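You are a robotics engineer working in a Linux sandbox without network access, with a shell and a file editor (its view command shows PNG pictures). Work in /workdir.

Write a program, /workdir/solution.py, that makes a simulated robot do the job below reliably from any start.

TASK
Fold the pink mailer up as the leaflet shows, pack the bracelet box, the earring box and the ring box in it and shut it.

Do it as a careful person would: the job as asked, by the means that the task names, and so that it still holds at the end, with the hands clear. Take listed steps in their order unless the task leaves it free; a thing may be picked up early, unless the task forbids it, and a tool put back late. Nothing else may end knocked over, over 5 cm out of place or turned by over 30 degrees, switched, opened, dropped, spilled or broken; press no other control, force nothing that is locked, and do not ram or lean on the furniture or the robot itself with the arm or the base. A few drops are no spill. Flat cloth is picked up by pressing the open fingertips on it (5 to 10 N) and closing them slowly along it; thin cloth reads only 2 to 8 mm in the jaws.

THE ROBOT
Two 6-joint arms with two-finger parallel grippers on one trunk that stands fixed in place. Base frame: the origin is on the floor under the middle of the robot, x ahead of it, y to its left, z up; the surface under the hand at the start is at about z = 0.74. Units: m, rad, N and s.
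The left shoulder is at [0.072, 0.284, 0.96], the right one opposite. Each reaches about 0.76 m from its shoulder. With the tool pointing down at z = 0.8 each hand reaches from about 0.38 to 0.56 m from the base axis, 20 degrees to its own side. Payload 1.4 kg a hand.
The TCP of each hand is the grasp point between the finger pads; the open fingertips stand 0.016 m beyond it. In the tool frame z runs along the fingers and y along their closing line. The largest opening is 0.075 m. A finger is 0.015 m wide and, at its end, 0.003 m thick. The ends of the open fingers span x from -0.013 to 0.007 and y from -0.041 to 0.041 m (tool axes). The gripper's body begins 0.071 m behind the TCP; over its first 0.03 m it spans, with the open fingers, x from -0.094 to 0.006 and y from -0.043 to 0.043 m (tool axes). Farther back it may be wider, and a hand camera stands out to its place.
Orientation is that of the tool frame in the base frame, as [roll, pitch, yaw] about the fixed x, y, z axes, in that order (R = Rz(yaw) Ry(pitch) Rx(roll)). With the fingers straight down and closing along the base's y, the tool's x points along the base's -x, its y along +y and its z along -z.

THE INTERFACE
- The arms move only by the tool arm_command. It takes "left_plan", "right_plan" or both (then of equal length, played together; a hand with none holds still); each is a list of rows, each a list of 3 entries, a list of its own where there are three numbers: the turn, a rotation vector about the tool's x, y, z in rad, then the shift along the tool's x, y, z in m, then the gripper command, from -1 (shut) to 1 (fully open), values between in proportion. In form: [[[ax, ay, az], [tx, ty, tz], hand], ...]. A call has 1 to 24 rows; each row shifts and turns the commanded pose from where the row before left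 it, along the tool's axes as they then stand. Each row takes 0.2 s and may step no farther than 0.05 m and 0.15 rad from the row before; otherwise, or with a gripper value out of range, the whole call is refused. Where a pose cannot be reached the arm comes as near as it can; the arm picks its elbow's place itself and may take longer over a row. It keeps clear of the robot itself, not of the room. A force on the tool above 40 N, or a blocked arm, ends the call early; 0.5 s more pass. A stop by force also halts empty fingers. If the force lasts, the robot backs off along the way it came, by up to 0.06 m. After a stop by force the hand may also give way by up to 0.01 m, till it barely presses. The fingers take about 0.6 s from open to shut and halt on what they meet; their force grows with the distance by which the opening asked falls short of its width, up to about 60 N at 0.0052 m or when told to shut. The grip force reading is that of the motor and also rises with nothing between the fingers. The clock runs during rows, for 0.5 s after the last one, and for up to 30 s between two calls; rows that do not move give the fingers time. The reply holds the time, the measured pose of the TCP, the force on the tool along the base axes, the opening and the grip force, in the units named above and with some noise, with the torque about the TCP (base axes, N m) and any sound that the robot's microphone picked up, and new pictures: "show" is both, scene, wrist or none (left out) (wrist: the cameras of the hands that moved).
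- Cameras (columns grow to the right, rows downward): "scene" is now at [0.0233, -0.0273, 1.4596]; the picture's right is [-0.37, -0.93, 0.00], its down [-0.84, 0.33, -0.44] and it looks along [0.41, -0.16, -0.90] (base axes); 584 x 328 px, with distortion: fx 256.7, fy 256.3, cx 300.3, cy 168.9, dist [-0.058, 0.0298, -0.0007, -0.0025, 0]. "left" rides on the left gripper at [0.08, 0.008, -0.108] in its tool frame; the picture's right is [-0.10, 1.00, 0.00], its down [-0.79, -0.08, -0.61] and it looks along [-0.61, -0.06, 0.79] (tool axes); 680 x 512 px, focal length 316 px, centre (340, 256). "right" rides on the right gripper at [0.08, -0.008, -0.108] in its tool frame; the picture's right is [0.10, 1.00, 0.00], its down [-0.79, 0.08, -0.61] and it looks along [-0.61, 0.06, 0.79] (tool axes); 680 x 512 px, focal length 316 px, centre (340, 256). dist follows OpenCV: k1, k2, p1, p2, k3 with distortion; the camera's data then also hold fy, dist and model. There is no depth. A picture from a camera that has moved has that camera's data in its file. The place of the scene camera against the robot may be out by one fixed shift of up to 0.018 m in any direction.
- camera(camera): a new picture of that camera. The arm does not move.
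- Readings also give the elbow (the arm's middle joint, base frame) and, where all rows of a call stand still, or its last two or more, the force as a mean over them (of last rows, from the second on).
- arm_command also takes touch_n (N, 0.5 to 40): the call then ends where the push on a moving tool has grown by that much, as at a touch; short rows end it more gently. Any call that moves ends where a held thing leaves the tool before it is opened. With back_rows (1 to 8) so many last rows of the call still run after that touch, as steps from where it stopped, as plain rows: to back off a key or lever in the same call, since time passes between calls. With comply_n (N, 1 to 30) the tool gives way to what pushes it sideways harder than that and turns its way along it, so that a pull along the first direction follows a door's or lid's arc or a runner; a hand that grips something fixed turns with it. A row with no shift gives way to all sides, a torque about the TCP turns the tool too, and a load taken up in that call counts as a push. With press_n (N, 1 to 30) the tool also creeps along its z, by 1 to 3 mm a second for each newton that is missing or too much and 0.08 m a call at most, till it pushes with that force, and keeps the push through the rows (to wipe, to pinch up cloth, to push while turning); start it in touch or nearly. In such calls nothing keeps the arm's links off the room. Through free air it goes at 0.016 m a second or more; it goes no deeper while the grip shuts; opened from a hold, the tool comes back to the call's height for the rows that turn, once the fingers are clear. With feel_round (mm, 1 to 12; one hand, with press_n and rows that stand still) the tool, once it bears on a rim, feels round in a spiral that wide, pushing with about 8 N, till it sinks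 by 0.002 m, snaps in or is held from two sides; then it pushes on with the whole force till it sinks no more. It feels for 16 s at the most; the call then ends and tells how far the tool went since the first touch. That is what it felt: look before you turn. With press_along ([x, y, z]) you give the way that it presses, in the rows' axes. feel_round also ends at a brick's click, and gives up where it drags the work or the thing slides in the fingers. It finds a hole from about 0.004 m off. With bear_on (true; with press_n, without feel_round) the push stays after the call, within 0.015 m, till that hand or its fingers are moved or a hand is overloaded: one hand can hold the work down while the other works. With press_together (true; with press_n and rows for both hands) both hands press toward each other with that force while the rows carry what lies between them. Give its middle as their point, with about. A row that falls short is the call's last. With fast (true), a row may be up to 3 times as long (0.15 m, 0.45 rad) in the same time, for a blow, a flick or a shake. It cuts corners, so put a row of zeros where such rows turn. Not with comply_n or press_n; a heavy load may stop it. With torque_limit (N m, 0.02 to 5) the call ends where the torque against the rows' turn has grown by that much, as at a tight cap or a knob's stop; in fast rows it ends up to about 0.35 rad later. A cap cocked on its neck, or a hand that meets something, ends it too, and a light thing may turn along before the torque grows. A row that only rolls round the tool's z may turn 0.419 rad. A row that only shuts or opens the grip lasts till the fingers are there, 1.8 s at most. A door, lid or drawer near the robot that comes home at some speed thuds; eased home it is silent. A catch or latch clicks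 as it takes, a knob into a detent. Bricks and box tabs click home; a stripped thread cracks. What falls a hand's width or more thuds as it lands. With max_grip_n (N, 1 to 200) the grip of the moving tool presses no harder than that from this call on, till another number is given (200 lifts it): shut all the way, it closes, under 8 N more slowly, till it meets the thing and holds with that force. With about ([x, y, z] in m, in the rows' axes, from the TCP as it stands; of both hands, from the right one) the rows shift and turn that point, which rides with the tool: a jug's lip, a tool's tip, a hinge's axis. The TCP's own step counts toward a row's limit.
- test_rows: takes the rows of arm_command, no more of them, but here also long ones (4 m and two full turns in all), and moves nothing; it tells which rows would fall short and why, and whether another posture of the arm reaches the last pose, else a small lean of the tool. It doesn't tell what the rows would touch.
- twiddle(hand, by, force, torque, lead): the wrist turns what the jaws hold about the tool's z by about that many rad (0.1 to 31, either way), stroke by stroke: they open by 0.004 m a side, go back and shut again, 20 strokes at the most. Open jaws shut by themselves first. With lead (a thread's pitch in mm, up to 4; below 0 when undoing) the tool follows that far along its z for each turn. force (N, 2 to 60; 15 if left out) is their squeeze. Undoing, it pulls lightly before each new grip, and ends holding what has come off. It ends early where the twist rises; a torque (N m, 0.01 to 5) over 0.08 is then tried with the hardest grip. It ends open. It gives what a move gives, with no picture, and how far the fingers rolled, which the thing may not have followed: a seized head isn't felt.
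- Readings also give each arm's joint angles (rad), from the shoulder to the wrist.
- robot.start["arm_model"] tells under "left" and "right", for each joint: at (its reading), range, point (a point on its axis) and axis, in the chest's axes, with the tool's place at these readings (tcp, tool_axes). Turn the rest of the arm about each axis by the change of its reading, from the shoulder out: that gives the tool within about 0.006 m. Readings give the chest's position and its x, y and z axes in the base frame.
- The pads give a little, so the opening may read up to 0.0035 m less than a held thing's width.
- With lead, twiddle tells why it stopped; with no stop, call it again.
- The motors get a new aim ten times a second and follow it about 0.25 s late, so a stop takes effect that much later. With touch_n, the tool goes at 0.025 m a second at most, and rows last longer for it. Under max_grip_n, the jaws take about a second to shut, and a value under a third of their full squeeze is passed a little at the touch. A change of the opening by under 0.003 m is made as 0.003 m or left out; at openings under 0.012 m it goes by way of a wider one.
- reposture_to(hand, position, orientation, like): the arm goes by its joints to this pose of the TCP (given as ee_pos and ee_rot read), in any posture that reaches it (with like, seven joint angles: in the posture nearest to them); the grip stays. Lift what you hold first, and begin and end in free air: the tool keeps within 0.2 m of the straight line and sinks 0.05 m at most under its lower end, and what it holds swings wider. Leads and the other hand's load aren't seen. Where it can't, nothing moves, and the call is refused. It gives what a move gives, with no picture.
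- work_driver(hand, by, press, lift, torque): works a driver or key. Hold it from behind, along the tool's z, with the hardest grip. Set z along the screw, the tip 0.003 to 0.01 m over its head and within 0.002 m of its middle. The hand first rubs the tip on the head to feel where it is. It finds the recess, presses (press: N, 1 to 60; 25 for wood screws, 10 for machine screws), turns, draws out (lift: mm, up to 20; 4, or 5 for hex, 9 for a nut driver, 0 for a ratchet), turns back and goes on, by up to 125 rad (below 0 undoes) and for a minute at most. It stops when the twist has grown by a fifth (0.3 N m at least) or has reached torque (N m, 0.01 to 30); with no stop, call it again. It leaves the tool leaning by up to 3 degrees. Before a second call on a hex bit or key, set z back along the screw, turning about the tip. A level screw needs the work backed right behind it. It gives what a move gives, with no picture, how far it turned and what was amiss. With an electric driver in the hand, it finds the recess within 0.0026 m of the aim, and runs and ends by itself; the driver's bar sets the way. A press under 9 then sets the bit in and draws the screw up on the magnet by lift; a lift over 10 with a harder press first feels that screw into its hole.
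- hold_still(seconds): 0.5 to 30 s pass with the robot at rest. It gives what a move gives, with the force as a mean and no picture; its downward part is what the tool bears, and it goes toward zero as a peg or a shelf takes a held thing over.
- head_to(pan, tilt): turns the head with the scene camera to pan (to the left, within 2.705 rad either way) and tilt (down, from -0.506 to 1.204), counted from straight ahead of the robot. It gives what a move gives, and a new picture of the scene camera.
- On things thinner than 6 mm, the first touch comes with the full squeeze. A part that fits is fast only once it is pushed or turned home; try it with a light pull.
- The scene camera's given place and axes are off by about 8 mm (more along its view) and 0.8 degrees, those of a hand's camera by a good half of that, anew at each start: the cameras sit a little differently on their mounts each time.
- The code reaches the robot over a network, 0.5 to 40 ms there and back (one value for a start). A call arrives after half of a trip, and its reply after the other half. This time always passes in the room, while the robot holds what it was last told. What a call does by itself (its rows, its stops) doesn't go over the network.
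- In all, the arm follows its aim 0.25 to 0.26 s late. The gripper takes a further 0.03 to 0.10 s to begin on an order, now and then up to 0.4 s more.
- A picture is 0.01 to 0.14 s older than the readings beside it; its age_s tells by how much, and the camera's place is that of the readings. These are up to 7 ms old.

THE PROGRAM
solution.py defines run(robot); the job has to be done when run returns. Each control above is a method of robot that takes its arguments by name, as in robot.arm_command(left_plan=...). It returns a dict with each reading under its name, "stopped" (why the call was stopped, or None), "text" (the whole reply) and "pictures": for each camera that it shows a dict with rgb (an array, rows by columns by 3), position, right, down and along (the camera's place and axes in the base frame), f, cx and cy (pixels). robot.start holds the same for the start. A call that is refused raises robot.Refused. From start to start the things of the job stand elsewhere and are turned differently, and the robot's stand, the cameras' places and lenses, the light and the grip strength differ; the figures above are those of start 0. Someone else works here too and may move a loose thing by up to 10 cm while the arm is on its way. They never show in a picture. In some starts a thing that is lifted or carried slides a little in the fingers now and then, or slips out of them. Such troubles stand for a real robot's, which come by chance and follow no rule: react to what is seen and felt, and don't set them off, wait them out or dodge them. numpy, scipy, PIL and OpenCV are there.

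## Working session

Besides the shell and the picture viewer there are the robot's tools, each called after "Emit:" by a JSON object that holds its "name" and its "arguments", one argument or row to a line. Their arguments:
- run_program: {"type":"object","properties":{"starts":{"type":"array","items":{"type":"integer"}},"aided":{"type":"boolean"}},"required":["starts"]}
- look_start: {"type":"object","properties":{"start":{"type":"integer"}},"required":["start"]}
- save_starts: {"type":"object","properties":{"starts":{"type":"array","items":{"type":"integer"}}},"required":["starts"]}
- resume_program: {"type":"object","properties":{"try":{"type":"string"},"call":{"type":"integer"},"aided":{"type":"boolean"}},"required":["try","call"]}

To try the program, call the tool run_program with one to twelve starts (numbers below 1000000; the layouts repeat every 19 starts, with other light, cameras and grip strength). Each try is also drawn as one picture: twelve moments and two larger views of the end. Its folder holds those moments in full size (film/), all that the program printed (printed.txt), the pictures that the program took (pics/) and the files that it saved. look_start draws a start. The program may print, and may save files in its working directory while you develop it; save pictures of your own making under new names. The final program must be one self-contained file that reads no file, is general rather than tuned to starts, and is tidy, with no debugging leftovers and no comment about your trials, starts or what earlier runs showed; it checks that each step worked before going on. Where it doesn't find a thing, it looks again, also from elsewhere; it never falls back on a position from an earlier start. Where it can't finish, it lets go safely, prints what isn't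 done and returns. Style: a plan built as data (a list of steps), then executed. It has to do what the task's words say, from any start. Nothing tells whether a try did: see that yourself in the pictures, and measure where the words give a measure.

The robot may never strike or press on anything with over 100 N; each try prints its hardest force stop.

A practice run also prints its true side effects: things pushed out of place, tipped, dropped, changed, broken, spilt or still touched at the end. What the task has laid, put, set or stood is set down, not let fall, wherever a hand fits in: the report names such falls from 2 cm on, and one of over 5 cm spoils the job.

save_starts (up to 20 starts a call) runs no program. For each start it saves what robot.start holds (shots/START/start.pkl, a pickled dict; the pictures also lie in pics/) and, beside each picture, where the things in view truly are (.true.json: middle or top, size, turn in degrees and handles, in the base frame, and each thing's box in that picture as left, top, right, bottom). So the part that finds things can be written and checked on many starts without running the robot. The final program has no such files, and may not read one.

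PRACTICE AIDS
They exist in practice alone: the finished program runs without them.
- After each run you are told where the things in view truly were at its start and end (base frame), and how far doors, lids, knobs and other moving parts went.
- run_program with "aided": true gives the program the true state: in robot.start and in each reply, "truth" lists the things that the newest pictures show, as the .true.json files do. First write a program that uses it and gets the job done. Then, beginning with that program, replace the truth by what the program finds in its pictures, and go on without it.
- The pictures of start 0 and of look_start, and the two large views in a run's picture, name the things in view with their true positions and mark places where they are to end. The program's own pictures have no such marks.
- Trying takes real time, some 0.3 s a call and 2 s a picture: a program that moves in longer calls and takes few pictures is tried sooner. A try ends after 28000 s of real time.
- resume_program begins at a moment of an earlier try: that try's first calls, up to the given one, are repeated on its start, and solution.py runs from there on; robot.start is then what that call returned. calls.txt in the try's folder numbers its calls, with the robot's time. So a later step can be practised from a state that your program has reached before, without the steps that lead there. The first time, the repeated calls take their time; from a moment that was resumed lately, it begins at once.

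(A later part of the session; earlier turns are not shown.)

Emit:
{"name": "resume_program", "arguments": {
  "try": "064_start13",
  "call": 313,
  "aided": true
}}

```text
start 13: the program ran to its end; ended at 741 s after 32 calls; force stops 0; side effects: none; picture: runs/066_start13/film.png
truly, at the start (base frame, m): pink mailer middle [0.421, 0.005, 0.741], turned -97.0 degrees; bracelet box middle [0.419, -0.299, 0.749], turned 132.0 degrees; pink mailer inside top [0.425, 0.005, 0.743], turned -97.0 degrees; earring box middle [0.318, -0.262, 0.749], turned -94.0 degrees; ring box middle [0.395, 0.36, 0.75], turned -80.0 degrees; pink mailer left front ear middle [0.35, 0.129, 0.741], turned to -0.0 degrees (shut 90.0, open 0.0); pink mailer right wall top middle [0.403, -0.152, 0.741], turned to 0.0 degrees (shut 90.0, open 0.0); pink mailer right inner wall middle [0.399, -0.185, 0.741], turned to 0.0 degrees (shut 90.0, open 0.0); pink mailer right outer wall middle [0.407, -0.118, 0.741], turned to -0.0 degrees (shut 90.0, open 0.0); pink mailer right front ear middle [0.323, -0.099, 0.741], turned to -0.0 degrees (shut 90.0, open 0.0); pink mailer front wall middle [0.335, 0.015, 0.741], turned to 0.0 degrees (shut 90.0, open 0.0); pink mailer left outer wall middle [0.436, 0.128, 0.741], turned to -0.0 degrees (shut 90.0, open 0.0); pink mailer left wall top middle [0.44, 0.162, 0.741], turned to 0.0 degrees (shut 90.0, open 0.0); pink mailer right back ear middle [0.493, -0.119, 0.741], turned to 0.0 degrees (shut 90.0, open 0.0); pink mailer left inner wall middle [0.444, 0.195, 0.741], turned to 0.0 degrees (shut 90.0, open 0.0); pink mailer left back ear middle [0.52, 0.109, 0.741], turned to 0.0 degrees (shut 90.0, open 0.0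)
truly, at the end (base frame, m): bracelet box middle [0.419, -0.299, 0.749], turned 132.0 degrees; earring box middle [0.318, -0.271, 0.749], turned -106.0 degrees; ring box middle [0.395, 0.36, 0.75], turned -80.0 degrees; pink mailer right wall top middle [0.388, -0.097, 0.803], turned to 81.4 degrees (shut 90.0, open 0.0); pink mailer left wall top middle [0.376, 0.083, 0.803], turned to 80.0 degrees (shut 90.0, open 0.0); pink mailer right outer wall middle [0.388, -0.1, 0.772], turned to 89.6 degrees (shut 90.0, open 0.0); pink mailer right inner wall middle [0.388, -0.093, 0.774], turned to 97.9 degrees (shut 90.0, open 0.0); pink mailer right lid wing middle [0.388, -0.088, 0.778], turned to 91.6 degrees (shut 90.0, open 0.0); pink mailer left outer wall middle [0.376, 0.087, 0.772], turned to 89.6 degrees (shut 90.0, open 0.0); pink mailer left inner wall middle [0.376, 0.08, 0.774], turned to 99.2 degrees (shut 90.0, open 0.0); pink mailer left lid wing middle [0.377, 0.076, 0.778], turned to 89.0 degrees (shut 90.0, open 0.0); pink mailer lid middle [0.383, -0.007, 0.8], turned to 91.5 degrees (shut 90.0, open 0.0); pink mailer front wall middle [0.325, -0.01, 0.772], turned to 89.3 degrees (shut 90.0, open 0.0); pink mailer tuck flap middle [0.328, -0.01, 0.771], turned to 88.1 degrees (shut 90.0, open 0.0); pink mailer back wall middle [0.438, -0.003, 0.772], turned to 90.9 degrees (shut 90.0, open 0.0); polishing cloth middle [0.618, -0.475, 0.758], its own corners [[0.526, -0.42, 0.751], [0.524, -0.488, 0.747], [0.695, -0.509, 0.741], [0.71, -0.409, 0.742]], 27% lying open
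truly, parts that move: pink mailer left front ear turns from 90 (shut) to 0 (open) degrees: -0 at the start, -0 to -0 on the way, -0 at the end; pink mailer right wall top turns from 90 (shut) to 0 (open) degrees: 0 at the start, 0 to 81.7 on the way, 81.4 at the end; pink mailer right inner wall turns from 90 (shut) to 0 (open) degrees: 0 at the start, 0 to 97.9 on the way, 97.9 at the end; pink mailer right outer wall turns from 90 (shut) to 0 (open) degrees: -0 at the start, -0 to 89.6 on the way, 89.6 at the end; pink mailer right front ear turns from 90 (shut) to 0 (open) degrees: -0 at the start, -0 to -0 on the way, -0 at the end; pink mailer front wall turns from 90 (shut) to 0 (open) degrees: 0 at the start, 0 to 89.6 on the way, 89.3 at the end; pink mailer left outer wall turns from 90 (shut) to 0 (open) degrees: -0 at the start, -0 to 89.6 on the way, 89.6 at the end; pink mailer left wall top turns from 90 (shut) to 0 (open) degrees: 0 at the start, 0 to 80 on the way, 80 at the end
=80 Lw=110 Rbe=90 Ri=98 Ro=90 Rt=82 Rw=92 b=90 lid=-6 M386,-6,743 -1 t1
324 back l(42,91,112) e(2,-1,2) F(0,0,6) w2 Lbe=90 Li=99 Lo=90 Lt=80 Lw=63 Rbe=90 Ri=98 Ro=90 Rt=82 Rw=92 b=91 M386,-3,742 0 t0  
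325 unstop r(85,-149,61) e(0,1,1) F(-6,2,2) w0   
326 at r(44,-2,205) e(-1,0,1) F(7,3,1) w62 Lbe=90 Li=99 Lo=90 Lt=80 Lw=63 Rt=82 Rw=92 b=91 f=90 lid=-6 tuck=58 M386,-3,742 0 t0  
327 take r(54,2,159) e(5,0,0) F(8,2,4) w38 Lbe=90 Li=99 Lo=90 Lt=80 Lw=61 Rt=82 Rw=92 b=91 f=90 lid=-6 tuck=116 M389,-5,741 2 t0  
328 let l(-10,119,126) e(0,-1,-1) F(4,-1,-4) w24 Lbe=90 Li=99 Lo=90 Lt=80 Lw=61 Rbe=90 Rt=82 Rw=92 b=91 lid=-4 tuck=116 M389,-5,741 2 t0  
329 at l(40,118,132) e(0,0,-1) F(7,2,-2) w0 Lbe=90 Li=99 Lo=90 Lt=80 Lw=61 Rbe=90 Rt=82 Rw=92 b=91 lid=-3 tuck=115 M389,-5,741 2 t0  
330 fold l(28,81,134) e(-1,-2,0) F(4,3,-1) w0 Lbe=90 Li=99 Lo=90 Lt=80 Lw=92 Rbe=90 Rt=82 Rw=92 b=91 lid=-3 tuck=115 M389,-5,741 2 t0  
331 enter l(-11,80,100) e(1,-3,3) F(-1,2,2) w0 r(-8,1,132) e(0,-1,-1) F(2,1,5) w31 Lbe=90 Li=99 Lo=90 Lt=80 Lw=89 Rt=82 Rw=92 b=91 f=90 lid=35 tuck=114 M385,-6,741 2 t0  
332 leave l(-11,132,115) e(0,0,-2) F(-4,-2,-1) w0 Lbe=90 Li=99 Lo=90 Lt=80 Lw=87 Rt=82 Rw=92 b=91 f=90 lid=35 tuck=114 M385,-6,741 2 t0  
333 stop l(66,55,35) e(-1,0,0) F(6,0,-3) w0 Lbe=90 Li=99 Lo=90 Lt=80 Lw=87 Rt=82 Rw=92 b=91 f=90 lid=35 tuck=114 M385,-6,741 2 t0  
334 down r(-25,0,108) e(1,-2,0) F(2,2,4) w31 Lbe=90 Li=99 Lo=90 Lt=80 Lw=88 Rt=82 Rw=92 b=91 f=90 lid=54 tuck=114 M386,-6,741 2 t0  
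335 tuck r(-34,2,84) e(2,0,2) F(-1,-1,6) w31 Lbe=90 Li=99 Lo=90 Lt=80 Lw=88 Rt=81 Rw=92 b=91 f=90 lid=70 tuck=112 M387,-4,741 3 t0  
336 shut r(-30,-1,62) e(-1,-3,-3) F(-3,-3,4) w46 Lbe=90 Li=99 Lo=90 Lt=80 Lw=89 Rt=81 Rw=92 b=91 f=89 lid=91 tuck=88 M382,-7,741 4 t0  
337 press r(-31,-4,60) e(-2,-6,-4) F(-4,-3,22) w46 Lbe=90 Li=99 Lo=90 Lt=80 Lw=89 Rt=81 Rw=92 b=91 f=89 lid=92 tuck=88 M382,-7,741 4 t0  
339 look Lbe=90 Li=99 Lo=90 Lt=80 Lw=89 Rt=81 Rw=92 b=91 f=89 lid=92 tuck=88 M382,-7,741 4 t0
340 unstop l(85,151,59) e(0,1,-1) F(-6,-2,2) w0   
341 up r(-28,2,136) e(1,0,-1) F(1,1,-4) w46 Lbe=90 Li=99 Lo=90 Lt=80 Lw=89 Ri=98 Rt=81 Rw=92 f=89 lid=92 tuck=88 M382,-7,741 4 t0  
342  l(-9,215,149) e(1,0,-1) F(3,1,-2) w0 r(-9,-213,151) e(1,2,1) F(-5,0,-1) w46 Li=99 Lo=90 Lt=80 Lw=89 Ri=98 Ro=90 Rt=81 Rw=92 b=91 f=89 lid=92 tuck=88  
343 look Li=99 Lo=90 Lt=80 Lw=89 Ri=98 Ro=90 Rt=81 Rw=92 b=91 f=89 lid=92 tuck=88
345 look Li=99 Lo=90 Lt=80 Lw=89 Ri=98 Ro=90 Rt=81 Rw=92 b=91 f=89 lid=92 tuck=88
```

```bash
cd /workdir/dev; cat ../runs/066*/printed.txt | ./f3 | sed 's/ \{1,\}/ /g' | head -14
```

```text
315 at r(112,-25,213) e(-1,0,1) F(-8,-2,-1) Rw=92 lid=-8 M380,-2,742 0 t1 
316 fold r(37,1,165) e(8,-1,-4) F(0,0,7) w58 Rw=92 lid=-7 tuck=116 M375,-1,742 -1 t0 
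317 back r(46,-151,238) e(2,0,-1) F(8,0,1) w58 Rw=92 lid=-8 tuck=58 M377,-2,742 -1 t0 
318 stop r(66,-54,36) e(0,1,1) F(5,-1,-4) Rw=92 lid=-8 M378,-2,742 0 t0 
319 regrip l(61,106,107) e(0,0,0) F(0,0,0) w2 Rw=92 lid=-8 M382,-3,742 0 t0 
321 turn l(41,69,113) e(2,-5,3) F(-3,3,6) w2 Lw=109 Rw=92 lid=-6 M386,-6,743 -1 t1 
323 look Lw=110 Rw=92 lid=-6 M386,-6,743 -1 t1
324 back l(42,91,112) e(2,-1,2) F(0,0,6) w2 Lw=63 Rw=92 M386,-3,742 0 t0 
325 unstop r(85,-149,61) e(0,1,1) F(-6,2,2) 
326 at r(44,-2,205) e(-1,0,1) F(7,3,1) w62 Lw=63 Rw=92 lid=-6 tuck=58 M386,-3,742 0 t0 
327 take r(54,2,159) e(5,0,0) F(8,2,4) w38 Lw=61 Rw=92 lid=-6 tuck=116 M389,-5,741 2 t0 
328 let l(-10,119,126) e(0,-1,-1) F(4,-1,-4) w24 Lw=61 Rw=92 lid=-4 tuck=116 M389,-5,741 2 t0 
329 at l(40,118,132) e(0,0,-1) F(7,2,-2) Lw=61 Rw=92 lid=-3 tuck=115 M389,-5,741 2 t0 
330 fold l(28,81,134) e(-1,-2,0) F(4,3,-1) Lw=92 Rw=92 lid=-3 tuck=115 M389,-5,741 2 t0 
```

```bash
cd /workdir; ls; ls dev; wc -l dev/*.py
```

```text
__pycache__
dev
pics
runs
shots
solution.py
start0
ana.py
arm1.py
arm2.py
arm3.py
arm4.py
ba.py
ba2.py
core.py
crop.py
devlib.py
dry.py
e1.py
e10.py
e11.py
e12.py
e13.py
e14.py
e15.py
e16.py
e17.py
e18.py
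e19.py
e2.py
e20.py
e21.py
e22.py
e23.py
e24.py
e25.py
e26.py
e27.py
e28.py
e29.py
e3.py
e30.py
e31.py
e32.py
e33.py
e34.py
e35.py
e36.py
e37.py
e38.py
e39.py
e4.py
e5.py
e6.py
e7.py
e8.py
e9.py
f2
f3
f4
flt
folds.py
folds_old1.py
folds_old2.py
folds_old3.py
folds_old4.py
folds_old5.py
folds_old6.py
g1.py
g2.py
g3.py
g4.py
geo.py
geo1.py
handpic.py
keep.py
kin.py
l1.py
l10.py
l11.py
l12.py
l2.py
l3.py
l4.py
l5.py
l6.py
l7.py
l8.py
l9.py
lib0.py
loc.py
mk.py
mk.sh
mont.py
panels.py
r1.py
reach.py
rect.py
sim.py
stiff.py
tip1.py
tops.py
tr.py
vis0.py
    17 dev/ana.py
    14 dev/arm1.py
    29 dev/arm2.py
    10 dev/arm3.py
    28 dev/arm4.py
    22 dev/ba.py
    59 dev/ba2.py
   291 dev/core.py
    17 dev/crop.py
   224 dev/devlib.py
    39 dev/dry.py
    16 dev/e1.py
    12 dev/e10.py
    18 dev/e11.py
    20 dev/e12.py
     7 dev/e13.py
    19 dev/e14.py
     9 dev/e15.py
    13 dev/e16.py
    25 dev/e17.py
    13 dev/e18.py
     9 dev/e19.py
    15 dev/e2.py
     8 dev/e20.py
     9 dev/e21.py
     7 dev/e22.py
     8 dev/e23.py
     5 dev/e24.py
     3 dev/e25.py
     7 dev/e26.py
    13 dev/e27.py
     8 dev/e28.py
    14 dev/e29.py
    13 dev/e3.py
    11 dev/e30.py
    23 dev/e31.py
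    14 dev/e32.py
     6 dev/e33.py
     6 dev/e34.py
     6 dev/e35.py
     9 dev/e36.py
     8 dev/e37.py
    10 dev/e38.py
     6 dev/e39.py
    13 dev/e4.py
    14 dev/e5.py
     8 dev/e6.py
    17 dev/e7.py
    20 dev/e8.py
    13 dev/e9.py
   211 dev/folds.py
   145 dev/folds_old1.py
   143 dev/folds_old2.py
   187 dev/folds_old3.py
   189 dev/folds_old4.py
   191 dev/folds_old5.py
   201 dev/folds_old6.py
    11 dev/g1.py
    15 dev/g2.py
    11 dev/g3.py
    13 dev/g4.py
    60 dev/geo.py
    24 dev/geo1.py
    21 dev/handpic.py
    24 dev/keep.py
    48 dev/kin.py
     3 dev/l1.py
     3 dev/l10.py
     6 dev/l11.py
     6 dev/l12.py
    23 dev/l2.py
     4 dev/l3.py
     4 dev/l4.py
     5 dev/l5.py
     4 dev/l6.py
     4 dev/l7.py
     5 dev/l8.py
     7 dev/l9.py
    62 dev/lib0.py
    16 dev/loc.py
    13 dev/mk.py
    16 dev/mont.py
    39 dev/panels.py
     5 dev/r1.py
    11 dev/reach.py
    19 dev/rect.py
   154 dev/sim.py
    21 dev/stiff.py
    21 dev/tip1.py
    14 dev/tops.py
     9 dev/tr.py
    89 dev/vis0.py
  3262 total
```

```bash
cd /workdir/dev; cat core.py
```

```text
import cv2
import numpy as np
from scipy.ndimage import map_coordinates
from scipy.optimize import least_squares
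from scipy.spatial.transform import Rotation

TABLE = 740.0
CARD = 3.0
DOWN = np.diag([-1.0, 1.0, -1.0])
UP = np.array([0.0, 0.0, 1.0])
JOINTS = [0, 1, 3, 4, 5, 6]


class Trouble(Exception):
    """A step could not be finished."""


# ---------------------------------------------------------------- geometry

def vec(*values):
    return np.array(values, float)


def unit(v):
    return v / (np.linalg.norm(v, axis=-1, keepdims=True) + 1e-12)


def turn(axis, degrees):
    """Rotation matrix about a unit axis."""
    x, y, z = axis
    k = np.array([[0, -z, y], [z, 0, -x], [-y, x, 0]], float)
    a = np.radians(degrees)
    return np.eye(3) + np.sin(a) * k + (1 - np.cos(a)) * k @ k


def rx(degrees):
    return turn((1, 0, 0), degrees)


def ry(degrees):
    return turn((0, 1, 0), degrees)


def rz(degrees):
    return turn((0, 0, 1), degrees)


def exp_rot(v):
    """Rotation matrix of a rotation vector in degrees."""
    size = np.linalg.norm(v)
    return turn(v / size, size) if size > 1e-9 else np.eye(3)


def log_rot(rot):
    """Rotation vector, in degrees, of a rotation matrix."""
    return np.degrees(Rotation.from_matrix(rot).as_rotvec())


class Pose:
    """A rigid frame: its origin and its axes."""

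    def __init__(self, at, rot):
        self.at, self.rot = np.array(at, float), rot

    def __matmul__(self, other):
        if isinstance(other, Pose):
            return Pose(self.at + self.rot @ other.at, self.rot @ other.rot)
        return np.asarray(other, float) @ self.rot.T + self.at

    def inverse(self):
        return Pose(-self.rot.T @ self.at, self.rot.T)

    def shifted(self, by):
        return Pose(self.at + by, self.rot)

    def nudged(self, change):
        return Pose(self.at + change[:3], exp_rot(change[3:6]) @ self.rot)

    def change_to(self, other):
        return np.r_[other.at - self.at, log_rot(other.rot @ self.rot.T)]


def on_table(x, y, yaw):
    return Pose((x, y, TABLE), rz(yaw))


# ---------------------------------------------------------------- pictures

class View:
    """One picture, with the camera's place and what the pixels look like."""

    def __init__(self, picture):
        axes = np.c_[picture['right'], picture['down'], picture['along']]
        self.given = Pose(1000 * np.array(picture['position']), Rotation.from_matrix(axes).as_matrix())
        self.pose = self.given
        self.focal = vec(picture['f'], picture.get('fy', picture['f']))
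        self.centre = vec(picture['cx'], picture['cy']) - 0.5
        self.dist = np.array(picture.get('dist', np.zeros(5)), float)
        self.rgb = cv2.GaussianBlur(np.asarray(picture['rgb'], np.float32), (0, 0), 0.6)
        logs = np.log(self.rgb + 6)
        self.pink = logs[..., 0] + logs[..., 2] - 2 * logs[..., 1]
        self.light = self.rgb.mean(2)

    def project(self, points, pose=None):
        pose = pose or self.pose
        c = (points - pose.at) @ pose.rot
        x, y = (c[:, :2] / np.maximum(c[:, 2:], 1.0)).T
        k1, k2, p1, p2, k3 = self.dist
        r = np.minimum(x * x + y * y, 3.0)
        s = 1 + k1 * r + k2 * r ** 2 + k3 * r ** 3
        return self.centre + self.focal * np.c_[x * s + 2 * p1 * x * y + p2 * (r + 2 * x * x),
                                                y * s + 2 * p2 * x * y + p1 * (r + 2 * y * y)]


def sample(image, pixels):
    return map_coordinates(image, [pixels[..., 1], pixels[..., 0]], order=1, cval=np.nan)


# ---------------------------------------------------------------- the flat blank

OUTLINE = [[(-116.8, 12), (-116.8, 89)], [(-114.4, 95), (-112.5, 117.3), (-98.9, 141.5), (-62, 141.5)],
           [(-57.6, 144), (-57.6, 154)], [(-53.7, 156), (-50.7, 218.5)], [(-49, 218.8), (-41, 218.8)],
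           [(-17, 218.8), (17, 218.8)], [(41, 218.8), (49, 218.8)], [(50.7, 218.5), (53.7, 156)],
           [(57.6, 154), (57.6, 144)], [(62, 141.5), (98.9, 141.5), (112.7, 117.3), (114.4, 95)],
           [(122.2, 94.4), (129.3, 105.7), (140.4, 116.5), (153.6, 126.1), (165.8, 133.2), (201.6, 133.3), (219.7, 82.5)],
           [(230, 77), (261.3, 77), (270.6, 73.6), (277.1, 67.7), (281.1, 58.6), (281.1, 0)]]


def outline_points(step=4.0):
    points, normals = [], []
    for line in OUTLINE:
        for a, b in zip(np.array(line, float), np.array(line[1:], float)):
            count = max(1, int(np.linalg.norm(b - a) / step))
            dx, dy = unit(b - a)
            for s in (np.arange(count) + 0.5) / count:
                x, y = a + s * (b - a)
                points += [(x, y, CARD), (x, -y, CARD)]
                normals += [(-dy, dx, 0), (-dy, -dx, 0)]
    return np.array(points), np.array(normals)


def pink_edges(view, pixels, normals, reach):
    """Where pink ends along each normal, within reach pixels: (found, offsets)."""
    steps = np.arange(-reach - 8, reach + 9)
    spots = pixels[:, None] + steps[None, :, None] * normals[:, None]
    pink, light = sample(view.pink, spots), sample(view.light, spots)
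    middle = np.arange(8, 9 + 2 * reach)

    def mean(values, first, last):
        return sum(values[:, middle + j] for j in range(first, last + 1)) / (last - first + 1)

    inside = mean(pink, -4, -2)
    fall = mean(pink, -2, -1) - mean(pink, 1, 2)
    likely = (inside > 0.2) & (inside - mean(pink, 5, 8) > 0.25) & (mean(light, 5, 8) > 0.6 * mean(light, -4, -2))
    score = np.where(likely, fall, -1) - 0.002 * np.abs(steps[middle])
    best, rows = score.argmax(1), np.arange(len(pixels))
    found = (score[rows, best] > 0.08) & (best > 0) & (best < 2 * reach)
    a, b, c = (fall[rows, np.clip(best, 1, 2 * reach - 1) + j] for j in (-1, 0, 1))
    return found, best - reach + np.clip(np.nan_to_num(0.5 * (a - c) / (a - 2 * b + c - 1e-9)), -0.7, 0.7)


def camera_from_blank(view, guess, reaches=(40, 30, 20, 12, 6, 4, 3, 3)):
    """The camera's pose in the flat blank's frame and how well it is known, or None."""
    points, outward = outline_points()
    pose = guess
    for reach in reaches:
        pixels = view.project(points, pose)
        along = view.project(points + np.cross(outward, UP), pose) - pixels
        normals = unit(np.c_[along[:, 1], -along[:, 0]])
        normals *= np.sign(((view.project(points + outward, pose) - pixels) * normals).sum(1))[:, None]
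        found, offsets = pink_edges(view, pixels, normals, reach)
        if found.sum() < 40:
            return None
        seen, normals = (pixels + offsets[:, None] * normals)[found], normals[found]

        def misfit(change):
            gaps = ((view.project(points[found], pose.nudged(change)) - seen) * normals).sum(1)
            return np.r_[gaps, reach * change * np.repeat([0.02, 0.035], 3)]

        fit = least_squares(misfit, np.zeros(6), loss='cauchy', f_scale=max(0.5, reach / 5),
                            x_scale=np.repeat([3, 0.6], 3), max_nfev=15)
        pose = pose.nudged(fit.x)
    if np.median(np.abs(fit.fun[:-6])) > 0.45:
        return None
    return pose, np.linalg.inv(fit.jac.T @ fit.jac)


def find_fingertips(view, expected):
    """The pixels of the two fingertips, which are dark and point up the picture."""
    tips = []
    for u, v in expected.astype(int) - 30:
        patch = cv2.resize(view.light[v:v + 60, u:u + 60], None, fx=4, fy=4, interpolation=cv2.INTER_CUBIC)
        level = np.percentile(patch, (3, 65)).mean()
        _, labels, stats, _ = cv2.connectedComponentsWithStats((patch < level).astype(np.uint8))
        rows, columns = np.nonzero(labels == 1 + stats[1:, 4].argmax())
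        tips.append((u + (columns[rows < rows.min() + 10].mean() + 0.5) / 4 - 0.5, v + rows.min() / 4 - 0.5))
    return np.array(tips)


# ---------------------------------------------------------------- the arms

class Arm:
    """One arm: its kinematics, the errors of its readings, and the pose it was last told."""

    MASSES = vec(0, 1.2, 1.0, 0.45, 0.4, 0.7)
    SAG = vec(0, 0.04, 0.11, 0.53, 0.25, -0.6)
    SPREAD = vec(0.5, 0.7, 0.4, 4, 4, 4, 20, 20, 10, 4, 4, 5, 0.4, 0.4, 0.3)

    def __init__(self, side, start):
        model = start['arm_model'][side]
        chest = Pose(1000 * np.array(start['chest position']), np.array(start['chest axes'], float).T)
        self.side, self.sign = side, 1 if side == 'left' else -1
        self.zero = np.degrees(model['at'])[JOINTS]
        self.limits = np.degrees(model['range'])[JOINTS]
        self.points = chest @ (1000 * np.array(model['point'])[JOINTS])
        self.axes = unit(np.array(model['axis'])[JOINTS] @ chest.rot.T)
        tool_axes = Rotation.from_matrix(np.array(model['tool_axes']).T).as_matrix()
        self.tool = chest @ Pose(1000 * np.array(model['tcp']), tool_axes)
        self.errors = np.zeros(15)
        self.take(start)
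        self.told, self.opening = self.read, 75.0
        self.mount = self.read.inverse() @ View(start['pictures'][side]).given

    def take(self, reply):
        rot = Rotation.from_euler('xyz', reply[self.side + '_ee_rot']).as_matrix()
        self.read = Pose(1000 * np.array(reply[self.side + '_ee_pos']), rot)
        self.joints = np.degrees(reply[self.side + '_joint angles'])[JOINTS]
        self.width = 1000 * reply[self.side + '_width']
        self.force = np.array(reply[self.side + '_wrist_force'])
        self.torque = np.array(reply[self.side + '_torque'])

    def chain(self, joints):
        """The tool's pose by the book, with each joint's point and axis."""
        frame, points, axes = Pose((0, 0, 0), np.eye(3)), [], []
        for point, axis, angle in zip(self.points, self.axes, joints - self.zero):
            points.append(frame @ point)
            axes.append(frame.rot @ axis)
            rot = turn(axis, angle)
            frame = frame @ Pose(point - rot @ point, rot)
        return frame @ self.tool, np.array(points), np.array(axes)

    def corrected(self, read, joints, errors=None):
        """Where the tool truly is when it reads so."""
        errors = self.errors if errors is None else errors
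        book, points, axes = self.chain(joints)
        centres = np.r_[(points[:4] + points[1:5]) / 2, [points[5], book @ (-40, 0, -100)]]
        weights = np.cumsum(self.MASSES[::-1])[::-1]
        moments = np.cumsum((self.MASSES[:, None] * centres)[::-1], 0)[::-1] - weights[:, None] * points
        torques = -9.81e-3 * (moments[:, 1] * axes[:, 0] - moments[:, 0] * axes[:, 1])
        bent = self.chain(joints + errors[:6] + self.SAG * torques)[0]
        return Pose(read.at + bent.at - book.at + errors[6:9], bent.rot @ book.rot.T @ read.rot)

    def camera(self, tool, errors=None):
        errors = self.errors if errors is None else errors
        return tool @ self.mount.nudged(errors[9:])

    @property
    def pose(self):
        return self.corrected(self.read, self.joints)

    def solve(self, goal, joints):
        """Joint readings that truly put the tool at goal, and the distance left."""
        for _ in range(40):
            book, points, axes = self.chain(joints)
            gap = self.corrected(book, joints).change_to(goal) * (1, 1, 1, 3, 3, 3)
            if np.linalg.norm(gap) < 0.05:
                break
            slope = np.r_[np.radians(np.cross(axes, book.at - points)).T, 3 * axes.T]
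            step = slope.T @ np.linalg.solve(slope @ slope.T + 0.01 * np.eye(6), gap)
            joints = np.clip(joints + step * min(1, 20 / np.abs(step).max()), *self.limits.T)
        return joints, np.linalg.norm(gap)

    def calibrate(self, sights, blank):
        """Fit the reading errors to sights of the flat blank and of the fingertips."""
        def misfit(errors):
            gaps = [errors / self.SPREAD]
            for view, read, joints, width, seen, spread, tips in sights:
                tool = self.corrected(read, joints, errors)
                gap = seen.change_to(blank.inverse() @ self.camera(tool, errors))
                gaps.append(np.linalg.solve(np.linalg.cholesky(spread + np.diag([0.8] * 3 + [0.03] * 3)), gap))
                gaps.append(1.5 * (view.project(fingertips(width), self.mount.nudged(errors[9:])) - tips).ravel())
            return np.concatenate(gaps)

        fit = least_squares(misfit, self.errors, loss='soft_l1', f_scale=2.0, x_scale=self.SPREAD, max_nfev=20)
        self.errors = fit.x
        return np.sqrt(np.mean(fit.fun ** 2))


def fingertips(width):
    """The corners of the two fingertips that the hand's camera sees, in the tool frame."""
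    return np.array([(6.1, side * (width / 2 + 1.65), 15.5) for side in (1, -1)])
```

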